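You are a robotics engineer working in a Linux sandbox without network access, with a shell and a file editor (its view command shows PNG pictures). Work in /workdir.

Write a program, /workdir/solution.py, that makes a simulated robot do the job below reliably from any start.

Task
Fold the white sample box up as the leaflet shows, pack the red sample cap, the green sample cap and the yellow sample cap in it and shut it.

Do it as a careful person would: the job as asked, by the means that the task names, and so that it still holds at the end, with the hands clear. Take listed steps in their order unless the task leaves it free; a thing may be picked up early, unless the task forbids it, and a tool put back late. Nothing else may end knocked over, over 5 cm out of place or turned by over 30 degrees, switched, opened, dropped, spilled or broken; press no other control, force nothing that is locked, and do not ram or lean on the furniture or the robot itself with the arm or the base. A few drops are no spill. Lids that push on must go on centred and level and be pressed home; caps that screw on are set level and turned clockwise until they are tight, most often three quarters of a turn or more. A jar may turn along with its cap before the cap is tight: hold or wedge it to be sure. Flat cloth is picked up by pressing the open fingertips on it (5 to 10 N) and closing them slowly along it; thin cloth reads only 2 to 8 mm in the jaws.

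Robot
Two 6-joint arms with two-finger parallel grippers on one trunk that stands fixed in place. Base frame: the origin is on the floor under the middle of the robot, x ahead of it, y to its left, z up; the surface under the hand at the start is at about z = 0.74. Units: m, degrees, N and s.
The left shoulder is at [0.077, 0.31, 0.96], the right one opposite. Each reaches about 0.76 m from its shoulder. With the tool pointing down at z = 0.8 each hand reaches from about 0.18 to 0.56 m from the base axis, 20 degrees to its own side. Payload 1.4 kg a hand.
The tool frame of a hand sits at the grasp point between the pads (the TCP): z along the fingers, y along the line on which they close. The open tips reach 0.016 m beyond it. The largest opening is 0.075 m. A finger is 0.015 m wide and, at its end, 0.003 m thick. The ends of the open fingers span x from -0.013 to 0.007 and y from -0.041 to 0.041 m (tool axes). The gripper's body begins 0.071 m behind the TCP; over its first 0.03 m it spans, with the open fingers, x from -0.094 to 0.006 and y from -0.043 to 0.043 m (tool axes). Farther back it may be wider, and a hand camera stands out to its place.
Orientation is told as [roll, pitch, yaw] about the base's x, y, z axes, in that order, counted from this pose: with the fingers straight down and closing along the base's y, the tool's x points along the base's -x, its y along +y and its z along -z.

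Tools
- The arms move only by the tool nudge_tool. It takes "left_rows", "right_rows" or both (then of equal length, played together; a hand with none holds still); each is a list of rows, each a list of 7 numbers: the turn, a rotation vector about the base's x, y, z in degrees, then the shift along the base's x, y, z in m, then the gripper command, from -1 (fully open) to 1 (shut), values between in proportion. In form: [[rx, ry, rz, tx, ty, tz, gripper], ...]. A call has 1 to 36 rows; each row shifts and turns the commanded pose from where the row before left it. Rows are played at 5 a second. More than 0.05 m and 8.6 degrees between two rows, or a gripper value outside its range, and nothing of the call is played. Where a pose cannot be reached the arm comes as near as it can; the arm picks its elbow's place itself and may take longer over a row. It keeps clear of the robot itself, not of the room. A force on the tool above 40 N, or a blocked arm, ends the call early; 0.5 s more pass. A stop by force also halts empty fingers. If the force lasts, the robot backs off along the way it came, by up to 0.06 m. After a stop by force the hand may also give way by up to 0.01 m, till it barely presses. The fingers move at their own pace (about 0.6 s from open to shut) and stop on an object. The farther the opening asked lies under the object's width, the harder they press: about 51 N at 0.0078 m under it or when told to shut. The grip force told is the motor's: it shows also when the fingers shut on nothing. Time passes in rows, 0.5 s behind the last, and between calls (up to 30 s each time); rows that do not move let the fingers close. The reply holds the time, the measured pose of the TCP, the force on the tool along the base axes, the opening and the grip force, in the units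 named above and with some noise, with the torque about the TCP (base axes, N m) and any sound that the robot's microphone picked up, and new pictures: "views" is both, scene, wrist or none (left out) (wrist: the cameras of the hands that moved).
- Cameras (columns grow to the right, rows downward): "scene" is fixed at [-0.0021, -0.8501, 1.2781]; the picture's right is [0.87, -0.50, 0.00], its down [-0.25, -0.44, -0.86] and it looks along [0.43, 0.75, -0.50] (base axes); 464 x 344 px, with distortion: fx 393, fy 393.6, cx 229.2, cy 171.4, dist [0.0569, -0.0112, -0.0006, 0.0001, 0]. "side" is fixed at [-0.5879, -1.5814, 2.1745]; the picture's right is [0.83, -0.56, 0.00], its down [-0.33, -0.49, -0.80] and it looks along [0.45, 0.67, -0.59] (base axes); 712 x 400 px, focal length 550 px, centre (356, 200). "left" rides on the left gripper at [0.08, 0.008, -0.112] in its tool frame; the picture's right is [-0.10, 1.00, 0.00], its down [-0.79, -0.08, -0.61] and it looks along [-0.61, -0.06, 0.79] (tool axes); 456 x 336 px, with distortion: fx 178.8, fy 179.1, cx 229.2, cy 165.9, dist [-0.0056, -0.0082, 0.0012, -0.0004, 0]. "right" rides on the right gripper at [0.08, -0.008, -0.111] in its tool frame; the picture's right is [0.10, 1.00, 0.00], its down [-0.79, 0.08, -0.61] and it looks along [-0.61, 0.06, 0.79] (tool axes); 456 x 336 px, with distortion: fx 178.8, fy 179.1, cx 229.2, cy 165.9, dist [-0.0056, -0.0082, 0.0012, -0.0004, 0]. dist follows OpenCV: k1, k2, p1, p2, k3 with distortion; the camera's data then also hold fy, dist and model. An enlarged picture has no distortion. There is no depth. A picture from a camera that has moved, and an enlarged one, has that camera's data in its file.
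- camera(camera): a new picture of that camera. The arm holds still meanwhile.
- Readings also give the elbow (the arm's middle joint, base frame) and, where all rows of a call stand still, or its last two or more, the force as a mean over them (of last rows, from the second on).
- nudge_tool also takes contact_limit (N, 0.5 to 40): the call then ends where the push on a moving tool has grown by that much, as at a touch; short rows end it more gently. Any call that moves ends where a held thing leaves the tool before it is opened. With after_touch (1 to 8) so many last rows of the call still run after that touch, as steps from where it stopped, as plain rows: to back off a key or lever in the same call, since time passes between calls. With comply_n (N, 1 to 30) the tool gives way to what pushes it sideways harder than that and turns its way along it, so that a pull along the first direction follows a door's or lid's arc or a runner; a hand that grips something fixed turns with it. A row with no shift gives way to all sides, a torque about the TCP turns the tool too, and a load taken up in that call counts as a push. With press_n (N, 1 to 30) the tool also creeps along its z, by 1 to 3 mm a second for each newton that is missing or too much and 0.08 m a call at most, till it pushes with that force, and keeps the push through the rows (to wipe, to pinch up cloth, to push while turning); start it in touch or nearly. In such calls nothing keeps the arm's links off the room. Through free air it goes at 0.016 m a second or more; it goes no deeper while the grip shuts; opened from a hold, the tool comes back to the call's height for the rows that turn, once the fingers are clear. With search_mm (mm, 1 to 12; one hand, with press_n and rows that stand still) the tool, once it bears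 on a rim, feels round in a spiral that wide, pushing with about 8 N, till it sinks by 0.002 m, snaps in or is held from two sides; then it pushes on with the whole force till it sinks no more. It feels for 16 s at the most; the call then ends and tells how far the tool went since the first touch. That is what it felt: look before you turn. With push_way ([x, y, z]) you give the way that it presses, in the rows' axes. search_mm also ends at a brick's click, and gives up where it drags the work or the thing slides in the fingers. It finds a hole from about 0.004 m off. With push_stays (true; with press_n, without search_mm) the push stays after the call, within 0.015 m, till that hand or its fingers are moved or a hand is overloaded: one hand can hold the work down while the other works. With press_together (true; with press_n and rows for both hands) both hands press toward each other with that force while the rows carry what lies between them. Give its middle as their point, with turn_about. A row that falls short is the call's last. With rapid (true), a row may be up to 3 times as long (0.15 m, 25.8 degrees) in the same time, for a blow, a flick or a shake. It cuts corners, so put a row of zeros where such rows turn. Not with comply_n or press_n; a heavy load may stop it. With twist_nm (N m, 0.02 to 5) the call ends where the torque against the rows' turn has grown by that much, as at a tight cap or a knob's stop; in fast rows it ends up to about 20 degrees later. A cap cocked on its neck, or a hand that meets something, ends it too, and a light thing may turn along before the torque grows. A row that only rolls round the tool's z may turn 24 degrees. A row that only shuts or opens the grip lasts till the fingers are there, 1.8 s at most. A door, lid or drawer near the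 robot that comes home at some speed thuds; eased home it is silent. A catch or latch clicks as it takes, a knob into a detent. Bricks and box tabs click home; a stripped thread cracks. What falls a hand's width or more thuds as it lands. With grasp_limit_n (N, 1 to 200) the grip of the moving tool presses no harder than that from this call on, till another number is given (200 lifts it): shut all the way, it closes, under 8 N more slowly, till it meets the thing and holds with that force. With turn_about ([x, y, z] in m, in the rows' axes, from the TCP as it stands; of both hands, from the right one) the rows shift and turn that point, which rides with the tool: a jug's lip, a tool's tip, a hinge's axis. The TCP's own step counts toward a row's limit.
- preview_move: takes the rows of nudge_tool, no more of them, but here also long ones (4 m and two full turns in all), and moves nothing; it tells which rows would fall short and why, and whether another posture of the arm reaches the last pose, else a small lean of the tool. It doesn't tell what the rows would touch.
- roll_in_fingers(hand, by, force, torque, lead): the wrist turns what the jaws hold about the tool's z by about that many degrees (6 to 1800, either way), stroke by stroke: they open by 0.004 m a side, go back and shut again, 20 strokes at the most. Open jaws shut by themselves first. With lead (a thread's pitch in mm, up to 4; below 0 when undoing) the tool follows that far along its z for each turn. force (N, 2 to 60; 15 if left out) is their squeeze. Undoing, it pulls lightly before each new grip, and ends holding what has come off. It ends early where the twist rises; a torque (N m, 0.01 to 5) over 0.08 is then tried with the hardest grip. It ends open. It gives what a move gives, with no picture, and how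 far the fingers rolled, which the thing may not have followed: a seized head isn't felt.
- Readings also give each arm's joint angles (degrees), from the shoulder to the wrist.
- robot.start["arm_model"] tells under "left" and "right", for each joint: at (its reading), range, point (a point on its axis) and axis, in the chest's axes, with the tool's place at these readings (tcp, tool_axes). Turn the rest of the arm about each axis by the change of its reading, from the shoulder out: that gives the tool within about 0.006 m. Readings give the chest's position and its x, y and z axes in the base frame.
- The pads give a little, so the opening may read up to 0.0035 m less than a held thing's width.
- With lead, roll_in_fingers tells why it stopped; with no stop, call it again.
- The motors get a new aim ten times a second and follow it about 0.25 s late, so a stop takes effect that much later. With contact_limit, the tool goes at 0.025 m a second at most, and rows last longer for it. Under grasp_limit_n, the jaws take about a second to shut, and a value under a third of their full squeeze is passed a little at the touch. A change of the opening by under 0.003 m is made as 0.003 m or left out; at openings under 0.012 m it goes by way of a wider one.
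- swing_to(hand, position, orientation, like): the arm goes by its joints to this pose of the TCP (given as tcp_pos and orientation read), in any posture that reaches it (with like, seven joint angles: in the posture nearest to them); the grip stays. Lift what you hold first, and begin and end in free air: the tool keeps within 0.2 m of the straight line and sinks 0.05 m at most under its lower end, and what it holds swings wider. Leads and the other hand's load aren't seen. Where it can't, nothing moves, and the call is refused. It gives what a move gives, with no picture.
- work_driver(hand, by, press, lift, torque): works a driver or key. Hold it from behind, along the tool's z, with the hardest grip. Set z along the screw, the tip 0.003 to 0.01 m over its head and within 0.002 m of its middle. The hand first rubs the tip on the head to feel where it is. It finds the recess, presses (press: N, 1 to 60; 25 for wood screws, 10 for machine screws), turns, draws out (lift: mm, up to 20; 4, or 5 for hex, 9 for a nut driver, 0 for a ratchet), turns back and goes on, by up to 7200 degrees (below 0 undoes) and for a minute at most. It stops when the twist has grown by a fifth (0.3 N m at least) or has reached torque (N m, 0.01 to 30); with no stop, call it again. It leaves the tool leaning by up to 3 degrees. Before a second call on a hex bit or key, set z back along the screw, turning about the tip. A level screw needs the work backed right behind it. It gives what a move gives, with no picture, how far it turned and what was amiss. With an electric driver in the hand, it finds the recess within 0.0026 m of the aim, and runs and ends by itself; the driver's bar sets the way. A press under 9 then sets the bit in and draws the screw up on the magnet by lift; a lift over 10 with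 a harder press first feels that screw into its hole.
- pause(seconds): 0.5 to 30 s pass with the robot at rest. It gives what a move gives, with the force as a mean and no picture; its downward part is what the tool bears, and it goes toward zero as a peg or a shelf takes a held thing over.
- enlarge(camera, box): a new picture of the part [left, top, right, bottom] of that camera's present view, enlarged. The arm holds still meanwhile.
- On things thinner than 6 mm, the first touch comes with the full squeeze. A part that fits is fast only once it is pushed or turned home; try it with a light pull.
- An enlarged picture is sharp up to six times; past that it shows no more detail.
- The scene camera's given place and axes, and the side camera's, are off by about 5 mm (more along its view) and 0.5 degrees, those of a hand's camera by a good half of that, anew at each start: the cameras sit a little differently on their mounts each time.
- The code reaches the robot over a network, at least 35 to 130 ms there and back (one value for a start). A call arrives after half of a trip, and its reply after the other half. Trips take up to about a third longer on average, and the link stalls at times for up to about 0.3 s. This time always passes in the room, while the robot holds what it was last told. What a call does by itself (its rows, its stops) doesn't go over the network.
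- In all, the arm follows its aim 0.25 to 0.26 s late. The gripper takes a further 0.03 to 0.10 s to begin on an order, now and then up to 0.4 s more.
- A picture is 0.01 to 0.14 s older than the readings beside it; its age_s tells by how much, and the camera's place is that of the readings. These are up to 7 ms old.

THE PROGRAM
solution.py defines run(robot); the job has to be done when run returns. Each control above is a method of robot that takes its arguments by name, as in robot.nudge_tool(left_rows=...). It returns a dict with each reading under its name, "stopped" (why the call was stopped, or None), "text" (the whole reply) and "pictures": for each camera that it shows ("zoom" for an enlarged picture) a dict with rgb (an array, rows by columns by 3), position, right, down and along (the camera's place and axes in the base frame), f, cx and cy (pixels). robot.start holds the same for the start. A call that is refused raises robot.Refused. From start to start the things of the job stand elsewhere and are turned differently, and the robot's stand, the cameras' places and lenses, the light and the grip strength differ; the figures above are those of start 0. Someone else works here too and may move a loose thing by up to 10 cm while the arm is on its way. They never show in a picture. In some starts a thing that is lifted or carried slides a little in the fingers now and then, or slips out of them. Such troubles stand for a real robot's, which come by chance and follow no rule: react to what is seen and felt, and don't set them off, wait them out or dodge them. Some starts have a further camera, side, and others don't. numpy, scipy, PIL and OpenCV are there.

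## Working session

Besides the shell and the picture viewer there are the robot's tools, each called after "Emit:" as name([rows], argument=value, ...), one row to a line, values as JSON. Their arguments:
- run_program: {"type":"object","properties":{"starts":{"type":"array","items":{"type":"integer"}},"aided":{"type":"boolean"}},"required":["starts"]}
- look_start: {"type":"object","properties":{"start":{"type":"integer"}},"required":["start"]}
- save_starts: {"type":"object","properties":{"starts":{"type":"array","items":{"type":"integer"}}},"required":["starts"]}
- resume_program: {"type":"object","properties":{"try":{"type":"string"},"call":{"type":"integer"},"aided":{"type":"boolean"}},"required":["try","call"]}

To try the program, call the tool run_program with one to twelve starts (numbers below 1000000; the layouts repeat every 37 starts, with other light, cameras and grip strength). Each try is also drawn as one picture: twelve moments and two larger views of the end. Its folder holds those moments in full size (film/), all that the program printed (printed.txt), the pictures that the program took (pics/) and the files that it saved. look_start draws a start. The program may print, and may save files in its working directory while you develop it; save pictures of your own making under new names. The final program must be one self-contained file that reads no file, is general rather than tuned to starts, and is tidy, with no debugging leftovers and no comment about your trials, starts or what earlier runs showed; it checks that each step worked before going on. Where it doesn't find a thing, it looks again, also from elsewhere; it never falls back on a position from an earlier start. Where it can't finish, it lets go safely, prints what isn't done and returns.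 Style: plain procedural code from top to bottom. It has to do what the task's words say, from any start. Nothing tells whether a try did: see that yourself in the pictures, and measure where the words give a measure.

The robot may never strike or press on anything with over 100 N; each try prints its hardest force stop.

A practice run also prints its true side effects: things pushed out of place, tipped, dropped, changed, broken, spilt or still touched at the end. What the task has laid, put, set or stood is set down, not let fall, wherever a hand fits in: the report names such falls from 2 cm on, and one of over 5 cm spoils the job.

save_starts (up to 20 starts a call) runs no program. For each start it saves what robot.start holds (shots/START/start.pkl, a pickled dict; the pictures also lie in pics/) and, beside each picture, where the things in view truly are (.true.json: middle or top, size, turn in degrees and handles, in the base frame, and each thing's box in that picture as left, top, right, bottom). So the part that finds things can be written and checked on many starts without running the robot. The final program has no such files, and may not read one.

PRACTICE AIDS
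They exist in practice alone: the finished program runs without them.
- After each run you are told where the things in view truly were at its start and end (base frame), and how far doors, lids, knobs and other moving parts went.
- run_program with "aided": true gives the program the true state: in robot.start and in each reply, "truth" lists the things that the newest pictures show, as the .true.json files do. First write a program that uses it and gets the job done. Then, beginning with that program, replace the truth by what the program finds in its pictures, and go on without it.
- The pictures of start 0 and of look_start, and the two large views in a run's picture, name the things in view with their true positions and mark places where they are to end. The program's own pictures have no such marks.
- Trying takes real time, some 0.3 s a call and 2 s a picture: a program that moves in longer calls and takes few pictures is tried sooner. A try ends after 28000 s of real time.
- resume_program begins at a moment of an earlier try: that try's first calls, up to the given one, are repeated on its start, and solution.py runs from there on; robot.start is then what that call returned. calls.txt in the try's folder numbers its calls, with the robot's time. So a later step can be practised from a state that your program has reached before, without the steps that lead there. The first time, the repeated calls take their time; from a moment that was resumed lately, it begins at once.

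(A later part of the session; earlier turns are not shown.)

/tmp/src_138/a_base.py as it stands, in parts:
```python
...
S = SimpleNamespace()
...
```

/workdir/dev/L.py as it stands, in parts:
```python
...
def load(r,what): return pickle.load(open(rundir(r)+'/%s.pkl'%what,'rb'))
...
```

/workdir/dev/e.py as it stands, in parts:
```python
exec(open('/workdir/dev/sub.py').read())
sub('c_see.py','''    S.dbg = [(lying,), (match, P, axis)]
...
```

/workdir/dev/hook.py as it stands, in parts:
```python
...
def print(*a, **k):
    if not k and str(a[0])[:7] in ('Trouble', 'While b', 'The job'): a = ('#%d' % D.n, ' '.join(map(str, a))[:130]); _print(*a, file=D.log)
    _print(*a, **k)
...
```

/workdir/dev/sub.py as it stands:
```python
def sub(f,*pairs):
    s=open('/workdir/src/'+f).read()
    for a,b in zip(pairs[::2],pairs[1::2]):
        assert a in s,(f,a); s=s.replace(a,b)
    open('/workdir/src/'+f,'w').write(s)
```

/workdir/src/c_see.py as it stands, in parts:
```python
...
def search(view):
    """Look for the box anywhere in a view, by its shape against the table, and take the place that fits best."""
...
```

```bash
cat /tmp/bash_jobs.1000/5f566f9132f4/rc 2>/dev/null; tail -9 /tmp/bash_jobs.1000/5f566f9132f4/stdout; cat /tmp/bash_jobs.1000/5f566f9132f4/stderr | tail -5; ps aux | grep sv2 | head -3; cd /workdir; diff /tmp/src_138/c_see.py src/c_see.py | head -40
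```

```text
0
box [ 9. 14. 21.] caps [10. 22. 47.]
failed []
235.0 [170. 170. 175. 185. 190. 190. 190. 190. 195. 195.]
285.0 [222. 222. 228. 228. 228. 234. 234. 234. 234. 234. 239. 239. 239. 239.]
335.0 [267. 273. 273. 278. 278. 278. 278. 278. 278. 284. 284. 284. 284. 290. 290. 290. 292. 295. 295. 295. 301. 306.]
385.0 [312. 323. 329. 329. 329. 329. 334. 334. 334. 346. 346. 346. 346. 346. 357.]
right-jar y [-920. -905. -900. -900. -900. -900. -900. -900. -895. -895. -895. -895. -895. -895. -895. -895. -895. -895. -895. -895. -895. -895. -895. -895. -895. -895. -895. -895. -895. -895. -895. -895. -895. -895. -895. -895.
 -895. -890. -890. -890. -890. -890. -890. -890. -890. -890. -890. -890. -890. -885. -885. -885. -885. -885. -885. -885. -880. -880. -875. -875. -860.]
box [ 9. 14. 21.] caps [10. 23. 51.]

real	5m31.587s
user	10m24.522s
sys	0m0.935s
agent    13334  0.0  0.0   4320  2620 ?        S    17:04   0:00 grep sv2
141a142,149
> def colour_cast(rgb):
>     """The tint that a camera gives to the white things under it."""
>     P = np.vstack([rgb[:len(rgb) // 2].reshape(-1, 3), np.full((300, 3), 200, np.float32)])
>     R, G, B = P.T
>     P = P[(np.abs(R - B) < 0.3 * G) & (np.abs(2 * G - R - B) < 0.16 * G) & (G > 125)]
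>     return np.median(P / P.mean(1, keepdims=True), 0)
> 
> 
144a153,155
>     if h not in S.cast:
>         S.cast[h] = colour_cast(rgb)
>     rgb /= S.cast[h]
147c158
<     brown = (warm > 0.19) & (warm < 0.6) & (off < 0.2 * (R - B))
---
>     brown = (warm > 0.17) & (warm < 0.6) & (off < 0.2 * (R - B))
150c161
<                            white=B - ratio * R, pale=(np.abs(warm - 0.02) < 0.14) & (off < 0.08 * G + 4) & (G > 85),
---
>                            white=B - ratio * R, pale=(np.abs(warm - 0.01) < 0.14) & (off < 0.08 * G + 4) & (G > 85),
```

```bash
cd /workdir; python3 - <<'EOF'
import re,pickle,glob,numpy as np
R=pickle.load(open('/tmp/sv2_src.pkl','rb')); runs=pickle.load(open('/tmp/wbruns.pkl','rb'))
out=[]
for st,r in runs.items():
    t=open('runs/%s/log.txt'%r).read()+open('runs/%s/printed.txt'%r).read()
    m=re.search(r'edge (\d+) right.*?box (\d+),(-?\d+),\d+ \((\d+),(-?\d+)',t)
    m2=re.findall(r'\n3@\d+ a side is up x\d: box (\d+),-?\d+,\d+ \((\d+),',t)
    if m and m2 and np.isfinite(R[st][0]):
        out.append((R[st][0]-50,R[st][2]-(R[st][0]-50),int(m[2])-int(m[4]),int(m2[0][0])-int(m2[0][1])))
A=np.array(out); print(len(A))
for j in np.unique(A[:,0].round()):
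    B=A[np.abs(A[:,0]-j)<1]; print(j,'edge err',B[:,1].mean().round(1),B[:,1].std().round(1),'| minus survey box err',np.sort(B[:,1]-B[:,2]).round(),'| minus later box err',np.sort(B[:,1]-B[:,3]).round())
print('box err survey',A[:,2].std().round(1),'later',A[:,3].std().round(1),'drift',(A[:,2]-A[:,3]).std().round(1))
EOF
grep -n "S.edge" src/*.py | cut -c1-150
```

```text
61
185.0 edge err 0.0 9.2 | minus survey box err [-2. -1.  1.  2.  2.  3.  3.  4.  5.  5.] | minus later box err [-3.  0.  1.  3.  4.  4.  5.  7.  7.  8.]
235.0 edge err -2.6 5.7 | minus survey box err [-122.   -3.   -0.    0.    1.    1.    1.    1.    1.    3.    8.    9.
  109.  188.] | minus later box err [-3. -1. -1.  2.  2.  3.  3.  3.  4.  4.  4.  5.  7.  8.]
285.0 edge err 0.1 9.6 | minus survey box err [-16. -11.  -7.  -5.  -1.   1.   2.   3.   3.   4.   4.   4.   4.   4.
   5.   5.   5.   7.   7.   7.   8.   9.] | minus later box err [-12. -12. -12.  -9.  -1.   2.   2.   3.   4.   4.   4.   5.   5.   5.
   6.   6.   6.   8.   8.  10.  11.  12.]
335.0 edge err 0.9 11.1 | minus survey box err [-21.  -3.  -1.   1.   1.   2.   4.   4.   5.   6.   7.   7.   8.   9.
  11.] | minus later box err [-18.   2.   2.   3.   4.   6.   6.   6.   7.   8.   8.   9.   9.  11.
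  11.]
box err survey 31.9 later 8.5 drift 31.5
src/c_see.py:501:            if middle[0] > S.edge and share > best[1]:
src/d_table.py:73:        S.edge = front_face + 10 + 0.12 * max(front_face - 190, 0)
src/d_table.py:81:        S.bare |= near(middle, 52) & (GRID[..., 0] > S.edge)
src/d_table.py:82:    things = ~S.bare & (np.abs(GRID[..., 0] - S.edge - 160) < 145) & (GRID[..., 1] > 100)
src/d_table.py:89:    x = max(402, S.edge + 168) if S.edge < 258 else max(385, S.edge + 78)
src/d_table.py:113:    pivot = vec(max(310, S.edge + 65), -170)
src/d_table.py:148:    off = ((ends[..., 0] < S.edge + 25) | (ends[..., 1] < S.right_end + 25)).any(0)
src/d_table.py:231:    tall = cv2.morphologyEx((~S.bare & (GRID[..., 0] > S.edge + 10)).astype(np.uint8), cv2.MORPH_OPEN, np.ones((3, 3), np.uint8))
src/d_table.py:265:    room = np.minimum(obstacles(colour)[0], GRID[..., 0] - S.edge)
src/d_table.py:378:        gap = np.minimum(obstacles(colour)[0], GRID[..., 0] - S.edge) - CAP_RADIUS
src/e_fold.py:62:    return apply(box_frame(), C + L * outward(name))[0] < S.edge
src/e_fold.py:68:    return x < S.edge - 12 or x > max(S.edge + 16, 252) or S.angle[name] > 25
src/z_run.py:16:    S.edge, S.caps, S.unchecked = 0, {}, set()
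```

```bash
cd /workdir; cat > /tmp/ed.py <<'EOF'
exec(open('/workdir/dev/sub.py').read())
sub('d_table.py', "x = max(402, S.edge + 168) if S.edge < 258 else max(385, S.edge + 78)", "x = max(402, S.edge + 168) if S.edge < 260 else np.clip(385, S.edge + 78, S.edge + 104)")
EOF
python3 /tmp/ed.py; python3 - <<'EOF'
import pickle,numpy as np
R=pickle.load(open('/tmp/sv2_src.pkl','rb')); O=pickle.load(open('/tmp/sv2_src_138.pkl','rb'))
print([(k,round(v[2])) for k,v in R.items() if 250<v[2]<279 or v[2]>350 or 305<v[2]<315])
print([(k,round(v[5]),round(O[k][5])) for k,v in R.items() if v[5]>25])
print([(k,round(v[6]),round(O[k][6])) for k,v in R.items() if abs(v[6]-O[k][6])>6])
EOF
cat > /tmp/x364.py <<'EOF'

_choose = choose_spots
def choose_spots(left_end):
    _choose(left_end)
    if 260 <= S.edge < 279:
        for spot in (S.tray_spot, S.front_spot, S.packing_spot, S.lid_spot, S.shutting_spot): spot[0] = 364
        print('forced 364, edge', S.edge)
EOF
python3 dev/build.py quiet extra=/tmp/x364.py
```

```text
[('117', 273), ('130', 278), ('131', 273), ('102', 278), ('20', 278), ('28', 278), ('26', 278), ('19', 278), ('6', 267), ('11', 312), ('33', 306), ('16', 357)]
[('95', 26, 26), ('19', 31, 31), ('11', 51, 47), ('8', 30, 30)]
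[]
```

Emit:
run_program(starts=[136,6,117,20,18,4,7,140,141,142,143,146], aided=true)

```text
start 136: the program ran to its end; ended at 1050 s after 679 calls; force stops 0; side effects: none; picture: runs/140_start136/film.png
truly, at the start (base frame, m): white sample box middle [0.494, -0.191, 0.741], turned -178.0 degrees; red sample cap middle [0.388, 0.13, 0.753], turned -87.0 degrees; white sample box inside top [0.494, -0.193, 0.743], turned -178.0 degrees; green sample cap middle [0.632, 0.087, 0.753], turned -110.0 degrees; yellow sample cap middle [0.674, 0.183, 0.753], turned 110.0 degrees; white sample box right front ear middle [0.379, -0.077, 0.741], turned to -0.0 degrees (shut 90.0, open 0.0); white sample box right side middle [0.382, -0.195, 0.741], turned to 0.0 degrees (shut 90.0, open 0.0); white sample box inner wall middle [0.489, -0.017, 0.741], turned to 0.0 degrees (shut 90.0, open 0.0); white sample box wall top middle [0.49, -0.045, 0.741], turned to -0.0 degrees (shut 90.0, open 0.0); purple paste jar middle [0.385, 0.345, 0.759], turned -90.0 degrees; white sample box front wall middle [0.491, -0.074, 0.741], turned to -0.0 degrees (shut 90.0, open 0.0); white sample box right back ear middle [0.386, -0.311, 0.741], turned to 0.0 degrees (shut 90.0, open 0.0); white sample box back wall middle [0.498, -0.308, 0.741], turned to -0.0 degrees (shut 90.0, open 0.0); white sample box left front ear middle [0.603, -0.07, 0.741], turned to -0.0 degrees (shut 90.0, open 0.0); white sample box left side middle [0.607, -0.188, 0.741], turned to 0.0 degrees (shut 90.0, open 0.0); white sample box right lid wing middle [0.4, -0.427, 0.741], turned to 0.0 degrees (shut 90.0, open 0.0)
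truly, at the end (base frame, m): white sample box middle [0.421, 0.04, 0.741], turned 177.0 degrees; red sample cap middle [0.419, -0.004, 0.756], turned -156.0 degrees; white sample box inside top [0.421, 0.038, 0.743], turned 177.0 degrees; green sample cap middle [0.386, 0.061, 0.756], turned -128.0 degrees; yellow sample cap middle [0.457, 0.056, 0.756], turned 92.0 degrees; white sample box wall top middle [0.425, 0.128, 0.793], turned to 83.4 degrees (shut 90.0, open 0.0); white sample box right front ear middle [0.369, 0.131, 0.767], turned to 89.6 degrees (shut 90.0, open 0.0); white sample box right lid wing middle [0.341, 0.04, 0.773], turned to 95.5 degrees (shut 90.0, open 0.0); white sample box lid flap middle [0.425, 0.12, 0.771], turned to 87.3 degrees (shut 90.0, open 0.0); white sample box lid middle [0.421, 0.033, 0.792], turned to 92.4 degrees (shut 90.0, open 0.0); white sample box right side middle [0.335, 0.044, 0.767], turned to 90.9 degrees (shut 90.0, open 0.0); white sample box inner wall middle [0.425, 0.124, 0.768], turned to 95.8 degrees (shut 90.0, open 0.0); white sample box front wall middle [0.426, 0.132, 0.767], turned to 89.5 degrees (shut 90.0, open 0.0); white sample box left front ear middle [0.482, 0.126, 0.767], turned to 89.6 degrees (shut 90.0, open 0.0); white sample box right back ear middle [0.36, -0.046, 0.767], turned to 90.4 degrees (shut 90.0, open 0.0); white sample box left lid wing middle [0.501, 0.032, 0.773], turned to 95.0 degrees (shut 90.0, open 0.0)
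truly, parts that move: white sample box right front ear turns from 90 (shut) to 0 (open) degrees: -0 at the start, -78.9 to 172 on the way, 89.6 at the end; white sample box right side turns from 90 (shut) to 0 (open) degrees: 0 at the start, 0 to 161.3 on the way, 90.9 at the end; white sample box inner wall turns from 90 (shut) to 0 (open) degrees: 0 at the start, 0 to 108.4 on the way, 95.8 at the end; white sample box wall top turns from 90 (shut) to 0 (open) degrees: -0 at the start, -0 to 98 on the way, 83.4 at the end; white sample box front wall turns from 90 (shut) to 0 (open) degrees: -0 at the start, -0.4 to 90.8 on the way, 89.5 at the end; white sample box right back ear turns from 90 (shut) to 0 (open) degrees: 0 at the start, -78.9 to 172 on the way, 90.4 at the end; white sample box back wall turns from 90 (shut) to 0 (open) degrees: -0 at the start, -2.1 to 90.5 on the way, 87.6 at the end; white sample box left front ear turns from 90 (shut) to 0 (open) degrees: -0 at the start, -78.9 to 171.9 on the way, 89.6 at the end
16@399 x2
17@450 x2
The box is folded, packed and shut.
calls 679 clock 1049.6

start 6: the program ran to its end; ended at 1032 s after 647 calls; force stops 0; side effects: none; picture: runs/140_start6/film.png
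truly, at the start (base frame, m): white sample box middle [0.514, 0.064, 0.741], turned 163.0 degrees; red sample cap middle [0.373, 0.306, 0.753], turned 170.0 degrees; white sample box inside top [0.513, 0.063, 0.743], turned 163.0 degrees; green sample cap middle [0.319, 0.205, 0.753], turned -71.0 degrees; yellow sample cap middle [0.622, 0.302, 0.753], turned 27.0 degrees; purple paste jar middle [0.335, 0.395, 0.759], turned -90.0 degrees; white sample box right back ear middle [0.373, -0.015, 0.741], turned to 0.0 degrees (shut 90.0, open 0.0); white sample box right lid wing middle [0.349, -0.129, 0.741], turned to 0.0 degrees (shut 90.0, open 0.0); white sample box right front ear middle [0.44, 0.209, 0.741], turned to -0.0 degrees (shut 90.0, open 0.0); white paste jar middle [0.335, 0.565, 0.759], turned -90.0 degrees; white sample box right side middle [0.406, 0.097, 0.741], turned to 0.0 degrees (shut 90.0, open 0.0); white sample box back wall middle [0.48, -0.048, 0.741], turned to -0.0 degrees (shut 90.0, open 0.0); teal box middle [0.52, 0.48, 0.767], turned -90.0 degrees; white sample box lid middle [0.448, -0.155, 0.741], turned to 0.0 degrees (shut 90.0, open 0.0); white sample box inner wall middle [0.564, 0.231, 0.741], turned to 0.0 degrees (shut 90.0, open 0.0); white sample box wall top middle [0.556, 0.204, 0.741], turned to -0.0 degrees (shut 90.0, open 0.0)
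truly, at the end (base frame, m): white sample box middle [0.383, 0.04, 0.741], turned 178.0 degrees; white sample box inside top [0.383, 0.039, 0.743], turned 178.0 degrees; green sample cap middle [0.35, 0.062, 0.756], turned -90.0 degrees; yellow sample cap middle [0.418, 0.059, 0.756], turned 24.0 degrees; white sample box wall top middle [0.385, 0.129, 0.793], turned to 81.7 degrees (shut 90.0, open 0.0); white sample box right front ear middle [0.328, 0.131, 0.767], turned to 89.6 degrees (shut 90.0, open 0.0); white sample box right lid wing middle [0.302, 0.039, 0.771], turned to 95.6 degrees (shut 90.0, open 0.0); white sample box lid middle [0.382, 0.033, 0.791], turned to 93.5 degrees (shut 90.0, open 0.0); white sample box right side middle [0.296, 0.043, 0.767], turned to 90.2 degrees (shut 90.0, open 0.0); white sample box inner wall middle [0.385, 0.125, 0.768], turned to 97.4 degrees (shut 90.0, open 0.0); white sample box lid flap middle [0.385, 0.121, 0.768], turned to 86.3 degrees (shut 90.0, open 0.0); white sample box front wall middle [0.385, 0.132, 0.767], turned to 89.5 degrees (shut 90.0, open 0.0); white sample box left front ear middle [0.442, 0.127, 0.767], turned to 89.6 degrees (shut 90.0, open 0.0); white sample box right back ear middle [0.322, -0.046, 0.767], turned to 90.4 degrees (shut 90.0, open 0.0); white sample box left lid wing middle [0.463, 0.034, 0.771], turned to 95.2 degrees (shut 90.0, open 0.0); white sample box left side middle [0.469, 0.038, 0.767], turned to 90.1 degrees (shut 90.0, open 0.0)
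truly, parts that move: white sample box right back ear turns from 90 (shut) to 0 (open) degrees: 0 at the start, -78.9 to 172 on the way, 90.4 at the end; white sample box right lid wing turns from 90 (shut) to 0 (open) degrees: 0 at the start, 0 to 172 on the way, 95.6 at the end; white sample box right front ear turns from 90 (shut) to 0 (open) degrees: -0 at the start, -78.9 to 172 on the way, 89.6 at the end; white sample box right side turns from 90 (shut) to 0 (open) degrees: 0 at the start, 0 to 161.2 on the way, 90.2 at the end; white sample box back wall turns from 90 (shut) to 0 (open) degrees: -0 at the start, -2.2 to 90.6 on the way, 87.7 at the end; white sample box lid turns from 90 (shut) to 0 (open) degrees: 0 at the start, -1.1 to 93.5 on the way, 93.5 at the end; white sample box inner wall turns from 90 (shut) to 0 (open) degrees: 0 at the start, 0 to 110 on the way, 97.4 at the end; white sample box wall top turns from 90 (shut) to 0 (open) degrees: -0 at the start, -0.1 to 97.2 on the way, 81.7 at the end
forced 364, edge 267.2
The box is folded, packed and shut.
calls 647 clock 1031.8

start 117: the program ran to its end; ended at 1040 s after 675 calls; force stops 0; side effects: none; picture: runs/140_start117/film.png
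truly, at the start (base frame, m): white sample box middle [0.514, 0.064, 0.741], turned 163.0 degrees; red sample cap middle [0.373, 0.306, 0.753], turned 170.0 degrees; white sample box inside top [0.513, 0.062, 0.743], turned 163.0 degrees; green sample cap middle [0.319, 0.205, 0.753], turned -71.0 degrees; yellow sample cap middle [0.623, 0.301, 0.753], turned 27.0 degrees; white sample box right back ear middle [0.373, -0.015, 0.741], turned to 0.0 degrees (shut 90.0, open 0.0); white sample box right lid wing middle [0.349, -0.129, 0.741], turned to 0.0 degrees (shut 90.0, open 0.0); purple paste jar middle [0.335, 0.395, 0.759], turned -90.0 degrees; white sample box right side middle [0.406, 0.096, 0.741], turned to 0.0 degrees (shut 90.0, open 0.0); white sample box back wall middle [0.48, -0.048, 0.741], turned to -0.0 degrees (shut 90.0, open 0.0); white sample box lid middle [0.448, -0.156, 0.741], turned to 0.0 degrees (shut 90.0, open 0.0); white sample box right front ear middle [0.441, 0.209, 0.741], turned to -0.0 degrees (shut 90.0, open 0.0); white sample box lid flap middle [0.417, -0.258, 0.741], turned to 0.0 degrees (shut 90.0, open 0.0); white sample box left lid wing middle [0.544, -0.188, 0.741], turned to 0.0 degrees (shut 90.0, open 0.0); white paste jar middle [0.335, 0.565, 0.759], turned -90.0 degrees; white sample box left back ear middle [0.587, -0.08, 0.741], turned to 0.0 degrees (shut 90.0, open 0.0)
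truly, at the end (base frame, m): white sample box middle [0.376, 0.042, 0.741], turned -179.0 degrees; red sample cap middle [0.375, -0.003, 0.756], turned -170.0 degrees; white sample box inside top [0.376, 0.04, 0.743], turned -179.0 degrees; yellow sample cap middle [0.411, 0.063, 0.756], turned 56.0 degrees; white sample box wall top middle [0.375, 0.13, 0.793], turned to 80.4 degrees (shut 90.0, open 0.0); white sample box right front ear middle [0.318, 0.13, 0.767], turned to 89.6 degrees (shut 90.0, open 0.0); white sample box right lid wing middle [0.295, 0.037, 0.772], turned to 91.9 degrees (shut 90.0, open 0.0); white sample box right side middle [0.29, 0.041, 0.767], turned to 90.4 degrees (shut 90.0, open 0.0); white sample box lid flap middle [0.375, 0.122, 0.771], turned to 87.1 degrees (shut 90.0, open 0.0); white sample box inner wall middle [0.375, 0.127, 0.768], turned to 98.7 degrees (shut 90.0, open 0.0); white sample box lid middle [0.376, 0.035, 0.792], turned to 92.7 degrees (shut 90.0, open 0.0); white sample box front wall middle [0.375, 0.134, 0.767], turned to 89.5 degrees (shut 90.0, open 0.0); white sample box left front ear middle [0.433, 0.131, 0.767], turned to 89.6 degrees (shut 90.0, open 0.0); white sample box right back ear middle [0.32, -0.047, 0.767], turned to 90.4 degrees (shut 90.0, open 0.0); white sample box left lid wing middle [0.455, 0.039, 0.772], turned to 100.4 degrees (shut 90.0, open 0.0); white sample box left side middle [0.463, 0.043, 0.767], turned to 89.4 degrees (shut 90.0, open 0.0)
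truly, parts that move: white sample box right back ear turns from 90 (shut) to 0 (open) degrees: 0 at the start, -77.5 to 172 on the way, 90.4 at the end; white sample box right lid wing turns from 90 (shut) to 0 (open) degrees: 0 at the start, 0 to 167.2 on the way, 91.9 at the end; white sample box right side turns from 90 (shut) to 0 (open) degrees: 0 at the start, 0 to 160.8 on the way, 90.4 at the end; white sample box back wall turns from 90 (shut) to 0 (open) degrees: -0 at the start, -1.9 to 90.6 on the way, 87.6 at the end; white sample box lid turns from 90 (shut) to 0 (open) degrees: 0 at the start, -1.1 to 92.7 on the way, 92.7 at the end; white sample box right front ear turns from 90 (shut) to 0 (open) degrees: -0 at the start, -77.6 to 172 on the way, 89.6 at the end; white sample box lid flap turns from 90 (shut) to 0 (open) degrees: 0 at the start, 0 to 115.7 on the way, 87.1 at the end; white sample box left lid wing turns from 90 (shut) to 0 (open) degrees: 0 at the start, 0 to 172 on the way, 100.4 at the end
forced 364, edge 272.8
#403 Trouble before the green cap is packed: stopped in row 9 (left hand): the held thing left the tool; the commanded pose is now the 
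16@392 x3
#527 Trouble before a wing is up: stopped in row 7 (right hand): the arm was blocked (hand on something outside); the commanded pose is
19@501 x2
The box is folded, packed and shut.
calls 675 clock 1040.4

start 20: the program ran to its end; ended at 1102 s after 678 calls; force stops 0; side effects: none; picture: runs/140_start20/film.png
truly, at the start (base frame, m): white sample box middle [0.46, -0.249, 0.741], turned -141.0 degrees; red sample cap middle [0.368, 0.049, 0.753], turned 155.0 degrees; white sample box inside top [0.461, -0.25, 0.743], turned -141.0 degrees; green sample cap middle [0.586, 0.139, 0.753], turned 54.0 degrees; yellow sample cap middle [0.554, 0.035, 0.753], turned 117.0 degrees; white sample box right side middle [0.372, -0.319, 0.741], turned to 0.0 degrees (shut 90.0, open 0.0); white sample box right front ear middle [0.299, -0.227, 0.741], turned to -0.0 degrees (shut 90.0, open 0.0); white sample box front wall middle [0.386, -0.158, 0.741], turned to -0.0 degrees (shut 90.0, open 0.0); white sample box wall top middle [0.368, -0.135, 0.741], turned to -0.0 degrees (shut 90.0, open 0.0); white paste jar middle [0.335, 0.465, 0.759], turned -90.0 degrees; white sample box inner wall middle [0.351, -0.113, 0.741], turned to 0.0 degrees (shut 90.0, open 0.0); purple paste jar middle [0.335, 0.295, 0.759], turned -90.0 degrees; white sample box right back ear middle [0.445, -0.41, 0.741], turned to 0.0 degrees (shut 90.0, open 0.0); white sample box back wall middle [0.533, -0.341, 0.741], turned to -0.0 degrees (shut 90.0, open 0.0); white sample box left side middle [0.547, -0.179, 0.741], turned to 0.0 degrees (shut 90.0, open 0.0); white sample box left front ear middle [0.474, -0.087, 0.741], turned to -0.0 degrees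 (shut 90.0, open 0.0)
truly, at the end (base frame, m): white sample box middle [0.379, 0.046, 0.741], turned 177.0 degrees; red sample cap middle [0.375, 0.002, 0.756], turned 114.0 degrees; white sample box inside top [0.379, 0.045, 0.743], turned 177.0 degrees; green sample cap middle [0.343, 0.067, 0.756], turned -89.0 degrees; yellow sample cap middle [0.415, 0.066, 0.756], turned 153.0 degrees; white sample box wall top middle [0.383, 0.135, 0.793], turned to 82.8 degrees (shut 90.0, open 0.0); white sample box right front ear middle [0.326, 0.137, 0.767], turned to 89.6 degrees (shut 90.0, open 0.0); white sample box right lid wing middle [0.299, 0.046, 0.771], turned to 94.9 degrees (shut 90.0, open 0.0); white sample box right side middle [0.293, 0.05, 0.767], turned to 90.3 degrees (shut 90.0, open 0.0); white sample box lid middle [0.379, 0.039, 0.791], turned to 93.4 degrees (shut 90.0, open 0.0); white sample box lid flap middle [0.383, 0.126, 0.768], turned to 86.4 degrees (shut 90.0, open 0.0); white sample box inner wall middle [0.383, 0.131, 0.768], turned to 96.3 degrees (shut 90.0, open 0.0); white sample box front wall middle [0.384, 0.138, 0.767], turned to 89.5 degrees (shut 90.0, open 0.0); white sample box left front ear middle [0.44, 0.132, 0.767], turned to 89.6 degrees (shut 90.0, open 0.0); white sample box right back ear middle [0.318, -0.039, 0.767], turned to 91.1 degrees (shut 90.0, open 0.0); white sample box left lid wing middle [0.459, 0.038, 0.771], turned to 95.7 degrees (shut 90.0, open 0.0)
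truly, parts that move: white sample box right side turns from 90 (shut) to 0 (open) degrees: 0 at the start, 0 to 161.2 on the way, 90.3 at the end; white sample box right front ear turns from 90 (shut) to 0 (open) degrees: -0 at the start, -78.9 to 172 on the way, 89.6 at the end; white sample box front wall turns from 90 (shut) to 0 (open) degrees: -0 at the start, -0.1 to 90.7 on the way, 89.5 at the end; white sample box wall top turns from 90 (shut) to 0 (open) degrees: -0 at the start, -0.4 to 97.7 on the way, 82.8 at the end; white sample box inner wall turns from 90 (shut) to 0 (open) degrees: 0 at the start, -0.2 to 106.7 on the way, 96.3 at the end; white sample box right back ear turns from 90 (shut) to 0 (open) degrees: 0 at the start, -78.9 to 172 on the way, 91.1 at the end; white sample box back wall turns from 90 (shut) to 0 (open) degrees: -0 at the start, -2.1 to 90.6 on the way, 87.7 at the end; white sample box left side turns from 90 (shut) to 0 (open) degrees: 0 at the start, 0 to 161.1 on the way, 90.4 at the end
forced 364, edge 278.4
1@15 x2
The box is folded, packed and shut.
calls 678 clock 1101.8

start 18: the program ran to its end; ended at 971 s after 620 calls; force stops 0; side effects: none; picture: runs/140_start18/film.png
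truly, at the start (base frame, m): white sample box middle [0.415, -0.091, 0.741], turned 166.0 degrees; red sample cap middle [0.341, 0.253, 0.753], turned 147.0 degrees; white sample box inside top [0.415, -0.093, 0.743], turned 166.0 degrees; green sample cap middle [0.492, 0.227, 0.753], turned 130.0 degrees; yellow sample cap middle [0.651, 0.242, 0.753], turned -137.0 degrees; white sample box right side middle [0.306, -0.065, 0.741], turned to -0.0 degrees (shut 90.0, open 0.0); white sample box right back ear middle [0.279, -0.178, 0.741], turned to 0.0 degrees (shut 90.0, open 0.0); white sample box right front ear middle [0.334, 0.049, 0.741], turned to -0.0 degrees (shut 90.0, open 0.0); white sample box back wall middle [0.388, -0.205, 0.741], turned to -0.0 degrees (shut 90.0, open 0.0); white sample box front wall middle [0.442, 0.023, 0.741], turned to -0.0 degrees (shut 90.0, open 0.0); purple paste jar middle [0.335, 0.395, 0.759], turned -90.0 degrees; white sample box inner wall middle [0.456, 0.079, 0.741], turned to -0.0 degrees (shut 90.0, open 0.0); white sample box wall top middle [0.449, 0.051, 0.741], turned to -0.0 degrees (shut 90.0, open 0.0); white sample box right lid wing middle [0.261, -0.293, 0.741], turned to 0.0 degrees (shut 90.0, open 0.0); white sample box left side middle [0.524, -0.117, 0.741], turned to 0.0 degrees (shut 90.0, open 0.0); white sample box lid middle [0.361, -0.314, 0.741], turned to 0.0 degrees (shut 90.0, open 0.0)
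truly, at the end (base frame, m): white sample box middle [0.392, 0.032, 0.741], turned 178.0 degrees; red sample cap middle [0.389, -0.011, 0.756], turned 87.0 degrees; white sample box inside top [0.392, 0.03, 0.743], turned 178.0 degrees; green sample cap middle [0.356, 0.054, 0.756], turned 102.0 degrees; yellow sample cap middle [0.428, 0.053, 0.756], turned -122.0 degrees; white sample box wall top middle [0.394, 0.121, 0.793], turned to 82.8 degrees (shut 90.0, open 0.0); white sample box right front ear middle [0.337, 0.122, 0.767], turned to 89.6 degrees (shut 90.0, open 0.0); white sample box right lid wing middle [0.311, 0.03, 0.771], turned to 95.1 degrees (shut 90.0, open 0.0); white sample box right side middle [0.305, 0.034, 0.767], turned to 90.5 degrees (shut 90.0, open 0.0); white sample box lid middle [0.392, 0.025, 0.791], turned to 93.3 degrees (shut 90.0, open 0.0); white sample box lid flap middle [0.394, 0.112, 0.768], turned to 86.5 degrees (shut 90.0, open 0.0); white sample box inner wall middle [0.394, 0.117, 0.768], turned to 96.3 degrees (shut 90.0, open 0.0); white sample box front wall middle [0.394, 0.124, 0.767], turned to 89.5 degrees (shut 90.0, open 0.0); white sample box left front ear middle [0.451, 0.119, 0.767], turned to 89.6 degrees (shut 90.0, open 0.0); white sample box right back ear middle [0.332, -0.054, 0.767], turned to 91.0 degrees (shut 90.0, open 0.0); white sample box left lid wing middle [0.472, 0.026, 0.771], turned to 95.1 degrees (shut 90.0, open 0.0)
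truly, parts that move: white sample box right side turns from 90 (shut) to 0 (open) degrees: -0 at the start, -0 to 161.2 on the way, 90.5 at the end; white sample box right back ear turns from 90 (shut) to 0 (open) degrees: 0 at the start, -78.9 to 172 on the way, 91 at the end; white sample box right front ear turns from 90 (shut) to 0 (open) degrees: -0 at the start, -78.9 to 172 on the way, 89.6 at the end; white sample box back wall turns from 90 (shut) to 0 (open) degrees: -0 at the start, -2.1 to 90.6 on the way, 87.7 at the end; white sample box front wall turns from 90 (shut) to 0 (open) degrees: -0 at the start, -1.2 to 90.7 on the way, 89.5 at the end; white sample box inner wall turns from 90 (shut) to 0 (open) degrees: -0 at the start, -0.2 to 109.6 on the way, 96.3 at the end; white sample box wall top turns from 90 (shut) to 0 (open) degrees: -0 at the start, -0 to 97.7 on the way, 82.8 at the end; white sample box right lid wing turns from 90 (shut) to 0 (open) degrees: 0 at the start, 0 to 172 on the way, 95.1 at the end
17@379 x2
The box is folded, packed and shut.
calls 620 clock 970.5

start 4: the program ran to its end; ended at 1126 s after 714 calls; force stops 0; side effects: none; picture: runs/140_start4/film.png
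truly, at the start (base frame, m): white sample box middle [0.506, -0.145, 0.741], turned 178.0 degrees; red sample cap middle [0.403, 0.203, 0.753], turned 28.0 degrees; white sample box inside top [0.506, -0.147, 0.743], turned 178.0 degrees; green sample cap middle [0.742, 0.218, 0.753], turned -159.0 degrees; yellow sample cap middle [0.594, 0.281, 0.753], turned 117.0 degrees; white sample box right side middle [0.394, -0.142, 0.741], turned to 0.0 degrees (shut 90.0, open 0.0); white sample box right front ear middle [0.398, -0.025, 0.741], turned to -0.0 degrees (shut 90.0, open 0.0); purple paste jar middle [0.385, 0.395, 0.759], turned -90.0 degrees; white sample box right back ear middle [0.391, -0.259, 0.741], turned to 0.0 degrees (shut 90.0, open 0.0); white paste jar middle [0.385, 0.565, 0.759], turned -90.0 degrees; white sample box front wall middle [0.51, -0.028, 0.741], turned to -0.0 degrees (shut 90.0, open 0.0); white sample box wall top middle [0.51, 0.001, 0.741], turned to -0.0 degrees (shut 90.0, open 0.0); white sample box inner wall middle [0.511, 0.029, 0.741], turned to 0.0 degrees (shut 90.0, open 0.0); white sample box back wall middle [0.503, -0.263, 0.741], turned to -0.0 degrees (shut 90.0, open 0.0); white sample box right lid wing middle [0.398, -0.375, 0.741], turned to 0.0 degrees (shut 90.0, open 0.0); white sample box left side middle [0.619, -0.148, 0.741], turned to 0.0 degrees (shut 90.0, open 0.0)
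truly, at the end (base frame, m): white sample box middle [0.411, 0.028, 0.741], turned 178.0 degrees; red sample cap middle [0.409, -0.015, 0.756], turned -54.0 degrees; white sample box inside top [0.411, 0.026, 0.743], turned 178.0 degrees; green sample cap middle [0.377, 0.049, 0.756], turned -136.0 degrees; yellow sample cap middle [0.444, 0.048, 0.756], turned 170.0 degrees; white sample box wall top middle [0.413, 0.116, 0.793], turned to 81.7 degrees (shut 90.0, open 0.0); white sample box right front ear middle [0.357, 0.118, 0.767], turned to 89.6 degrees (shut 90.0, open 0.0); white sample box right lid wing middle [0.33, 0.026, 0.772], turned to 95.1 degrees (shut 90.0, open 0.0); white sample box right side middle [0.325, 0.03, 0.767], turned to 90.9 degrees (shut 90.0, open 0.0); white sample box lid middle [0.41, 0.021, 0.792], turned to 93.0 degrees (shut 90.0, open 0.0); white sample box lid flap middle [0.413, 0.108, 0.77], turned to 86.8 degrees (shut 90.0, open 0.0); white sample box inner wall middle [0.413, 0.112, 0.768], turned to 97.4 degrees (shut 90.0, open 0.0); white sample box front wall middle [0.414, 0.119, 0.767], turned to 89.5 degrees (shut 90.0, open 0.0); white sample box left front ear middle [0.471, 0.114, 0.767], turned to 89.6 degrees (shut 90.0, open 0.0); white sample box right back ear middle [0.35, -0.058, 0.767], turned to 90.8 degrees (shut 90.0, open 0.0); white sample box left lid wing middle [0.489, 0.021, 0.772], turned to 100.4 degrees (shut 90.0, open 0.0)
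truly, parts that move: white sample box right side turns from 90 (shut) to 0 (open) degrees: 0 at the start, -1 to 161 on the way, 90.9 at the end; white sample box right front ear turns from 90 (shut) to 0 (open) degrees: -0 at the start, -78.3 to 172 on the way, 89.6 at the end; white sample box right back ear turns from 90 (shut) to 0 (open) degrees: 0 at the start, -78.3 to 172 on the way, 90.8 at the end; white sample box front wall turns from 90 (shut) to 0 (open) degrees: -0 at the start, -1.3 to 90.6 on the way, 89.5 at the end; white sample box wall top turns from 90 (shut) to 0 (open) degrees: -0 at the start, -0 to 97.7 on the way, 81.7 at the end; white sample box inner wall turns from 90 (shut) to 0 (open) degrees: 0 at the start, -0.1 to 109.6 on the way, 97.4 at the end; white sample box back wall turns from 90 (shut) to 0 (open) degrees: -0 at the start, -2.2 to 90.6 on the way, 87.6 at the end; white sample box right lid wing turns from 90 (shut) to 0 (open) degrees: 0 at the start, -0.9 to 172 on the way, 95.1 at the end
#411 Trouble before the green cap is packed: the left hand is held up
16@405 x3
#565 Trouble before a wing is up: stopped in row 7 (right hand): the arm was blocked (hand on something outside); the commanded pose is
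19@539 x2
The box is folded, packed and shut.
calls 714 clock 1125.5

start 7: the program ran to its end; ended at 1023 s after 665 calls; force stops 0; side effects: none; picture: runs/140_start7/film.png
truly, at the start (base frame, m): white sample box middle [0.467, -0.203, 0.741], turned 168.0 degrees; red sample cap middle [0.47, 0.183, 0.753], turned -80.0 degrees; white sample box inside top [0.467, -0.204, 0.743], turned 168.0 degrees; green sample cap middle [0.382, 0.127, 0.753], turned 101.0 degrees; yellow sample cap middle [0.646, 0.131, 0.753], turned 166.0 degrees; white sample box right side middle [0.358, -0.179, 0.741], turned to 0.0 degrees (shut 90.0, open 0.0); white sample box right front ear middle [0.382, -0.064, 0.741], turned to -0.0 degrees (shut 90.0, open 0.0); white sample box right back ear middle [0.334, -0.294, 0.741], turned to 0.0 degrees (shut 90.0, open 0.0); white sample box front wall middle [0.492, -0.088, 0.741], turned to -0.0 degrees (shut 90.0, open 0.0); purple paste jar middle [0.335, 0.295, 0.759], turned -90.0 degrees; white sample box wall top middle [0.498, -0.06, 0.741], turned to -0.0 degrees (shut 90.0, open 0.0); white sample box inner wall middle [0.504, -0.032, 0.741], turned to 0.0 degrees (shut 90.0, open 0.0); white sample box back wall middle [0.443, -0.317, 0.741], turned to -0.0 degrees (shut 90.0, open 0.0); white sample box right lid wing middle [0.32, -0.409, 0.741], turned to 0.0 degrees (shut 90.0, open 0.0); white sample box left side middle [0.577, -0.226, 0.741], turned to 0.0 degrees (shut 90.0, open 0.0); white sample box left front ear middle [0.601, -0.111, 0.741], turned to -0.0 degrees (shut 90.0, open 0.0)
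truly, at the end (base frame, m): white sample box middle [0.393, 0.036, 0.741], turned 178.0 degrees; white sample box inside top [0.392, 0.035, 0.743], turned 178.0 degrees; green sample cap middle [0.356, 0.059, 0.756], turned 81.0 degrees; yellow sample cap middle [0.426, 0.055, 0.756], turned 30.0 degrees; white sample box wall top middle [0.396, 0.125, 0.793], turned to 79.0 degrees (shut 90.0, open 0.0); white sample box right front ear middle [0.338, 0.127, 0.767], turned to 89.6 degrees (shut 90.0, open 0.0); white sample box right lid wing middle [0.312, 0.035, 0.771], turned to 93.4 degrees (shut 90.0, open 0.0); white sample box lid middle [0.392, 0.029, 0.791], turned to 93.0 degrees (shut 90.0, open 0.0); white sample box right side middle [0.306, 0.039, 0.767], turned to 90.3 degrees (shut 90.0, open 0.0); white sample box lid flap middle [0.395, 0.116, 0.769], turned to 86.8 degrees (shut 90.0, open 0.0); white sample box inner wall middle [0.395, 0.121, 0.769], turned to 100.1 degrees (shut 90.0, open 0.0); white sample box front wall middle [0.396, 0.128, 0.767], turned to 89.6 degrees (shut 90.0, open 0.0); white sample box left front ear middle [0.453, 0.123, 0.767], turned to 89.6 degrees (shut 90.0, open 0.0); white sample box right back ear middle [0.332, -0.05, 0.767], turned to 90.7 degrees (shut 90.0, open 0.0); white sample box left lid wing middle [0.473, 0.03, 0.771], turned to 94.4 degrees (shut 90.0, open 0.0); white sample box left side middle [0.479, 0.033, 0.767], turned to 89.8 degrees (shut 90.0, open 0.0)
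truly, parts that move: white sample box right side turns from 90 (shut) to 0 (open) degrees: 0 at the start, 0 to 161.1 on the way, 90.3 at the end; white sample box right front ear turns from 90 (shut) to 0 (open) degrees: -0 at the start, -78.9 to 172 on the way, 89.6 at the end; white sample box right back ear turns from 90 (shut) to 0 (open) degrees: 0 at the start, -78.8 to 172 on the way, 90.7 at the end; white sample box front wall turns from 90 (shut) to 0 (open) degrees: -0 at the start, -1.3 to 90.6 on the way, 89.6 at the end; white sample box wall top turns from 90 (shut) to 0 (open) degrees: -0 at the start, -0 to 95.3 on the way, 79 at the end; white sample box inner wall turns from 90 (shut) to 0 (open) degrees: 0 at the start, -0.1 to 111.7 on the way, 100.1 at the end; white sample box back wall turns from 90 (shut) to 0 (open) degrees: -0 at the start, -2.1 to 90.6 on the way, 87.7 at the end; white sample box right lid wing turns from 90 (shut) to 0 (open) degrees: 0 at the start, 0 to 170.1 on the way, 93.4 at the end
17@433 x2
The box is folded, packed and shut.
calls 665 clock 1023.2

start 140: the program ran to its end; ended at 999 s after 653 calls; force stops 0; side effects: none; picture: runs/140_start140/film.png
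truly, at the start (base frame, m): white sample box middle [0.423, -0.169, 0.741], turned 165.0 degrees; red sample cap middle [0.275, 0.055, 0.753], turned 62.0 degrees; white sample box inside top [0.423, -0.171, 0.743], turned 165.0 degrees; green sample cap middle [0.334, 0.193, 0.753], turned 6.0 degrees; yellow sample cap middle [0.473, 0.215, 0.753], turned -104.0 degrees; white sample box right side middle [0.315, -0.14, 0.741], turned to 0.0 degrees (shut 90.0, open 0.0); white sample box right front ear middle [0.345, -0.027, 0.741], turned to -0.0 degrees (shut 90.0, open 0.0); white sample box front wall middle [0.453, -0.056, 0.741], turned to -0.0 degrees (shut 90.0, open 0.0); white sample box right back ear middle [0.285, -0.253, 0.741], turned to 0.0 degrees (shut 90.0, open 0.0); white sample box wall top middle [0.461, -0.028, 0.741], turned to -0.0 degrees (shut 90.0, open 0.0); white sample box inner wall middle [0.468, -0.001, 0.741], turned to 0.0 degrees (shut 90.0, open 0.0); white sample box back wall middle [0.393, -0.283, 0.741], turned to -0.0 degrees (shut 90.0, open 0.0); purple paste jar middle [0.235, 0.295, 0.759], turned -90.0 degrees; white sample box left side middle [0.531, -0.198, 0.741], turned to 0.0 degrees (shut 90.0, open 0.0); white sample box left front ear middle [0.562, -0.085, 0.741], turned to -0.0 degrees (shut 90.0, open 0.0); white sample box right lid wing middle [0.265, -0.368, 0.741], turned to 0.0 degrees (shut 90.0, open 0.0)
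truly, at the end (base frame, m): white sample box middle [0.41, 0.036, 0.741], turned 177.0 degrees; red sample cap middle [0.407, -0.007, 0.756], turned 53.0 degrees; white sample box inside top [0.409, 0.034, 0.743], turned 177.0 degrees; green sample cap middle [0.374, 0.059, 0.756], turned -10.0 degrees; yellow sample cap middle [0.447, 0.055, 0.756], turned -23.0 degrees; white sample box wall top middle [0.414, 0.124, 0.793], turned to 83.5 degrees (shut 90.0, open 0.0); white sample box right front ear middle [0.357, 0.127, 0.767], turned to 89.6 degrees (shut 90.0, open 0.0); white sample box right lid wing middle [0.329, 0.036, 0.772], turned to 95.3 degrees (shut 90.0, open 0.0); white sample box right side middle [0.323, 0.04, 0.767], turned to 90.3 degrees (shut 90.0, open 0.0); white sample box lid middle [0.409, 0.029, 0.792], turned to 92.9 degrees (shut 90.0, open 0.0); white sample box lid flap middle [0.414, 0.116, 0.77], turned to 86.9 degrees (shut 90.0, open 0.0); white sample box inner wall middle [0.414, 0.12, 0.768], turned to 95.6 degrees (shut 90.0, open 0.0); white sample box front wall middle [0.414, 0.127, 0.767], turned to 89.5 degrees (shut 90.0, open 0.0); white sample box left front ear middle [0.471, 0.121, 0.767], turned to 89.6 degrees (shut 90.0, open 0.0); white sample box right back ear middle [0.348, -0.049, 0.767], turned to 91.0 degrees (shut 90.0, open 0.0); white sample box left lid wing middle [0.49, 0.028, 0.772], turned to 94.2 degrees (shut 90.0, open 0.0)
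truly, parts that move: white sample box right side turns from 90 (shut) to 0 (open) degrees: 0 at the start, 0 to 161.4 on the way, 90.3 at the end; white sample box right front ear turns from 90 (shut) to 0 (open) degrees: -0 at the start, -78.9 to 172 on the way, 89.6 at the end; white sample box front wall turns from 90 (shut) to 0 (open) degrees: -0 at the start, -0.3 to 90.7 on the way, 89.5 at the end; white sample box right back ear turns from 90 (shut) to 0 (open) degrees: 0 at the start, -78.9 to 172 on the way, 91 at the end; white sample box wall top turns from 90 (shut) to 0 (open) degrees: -0 at the start, -0 to 97.8 on the way, 83.5 at the end; white sample box inner wall turns from 90 (shut) to 0 (open) degrees: 0 at the start, -0.1 to 105.5 on the way, 95.6 at the end; white sample box back wall turns from 90 (shut) to 0 (open) degrees: -0 at the start, -2.1 to 90.6 on the way, 87.7 at the end; white sample box left side turns from 90 (shut) to 0 (open) degrees: 0 at the start, 0 to 161.1 on the way, 90.4 at the end
The box is folded, packed and shut.
calls 653 clock 998.7

start 141: the program ran to its end; ended at 1010 s after 645 calls; force stops 0; side effects: none; picture: runs/140_start141/film.png
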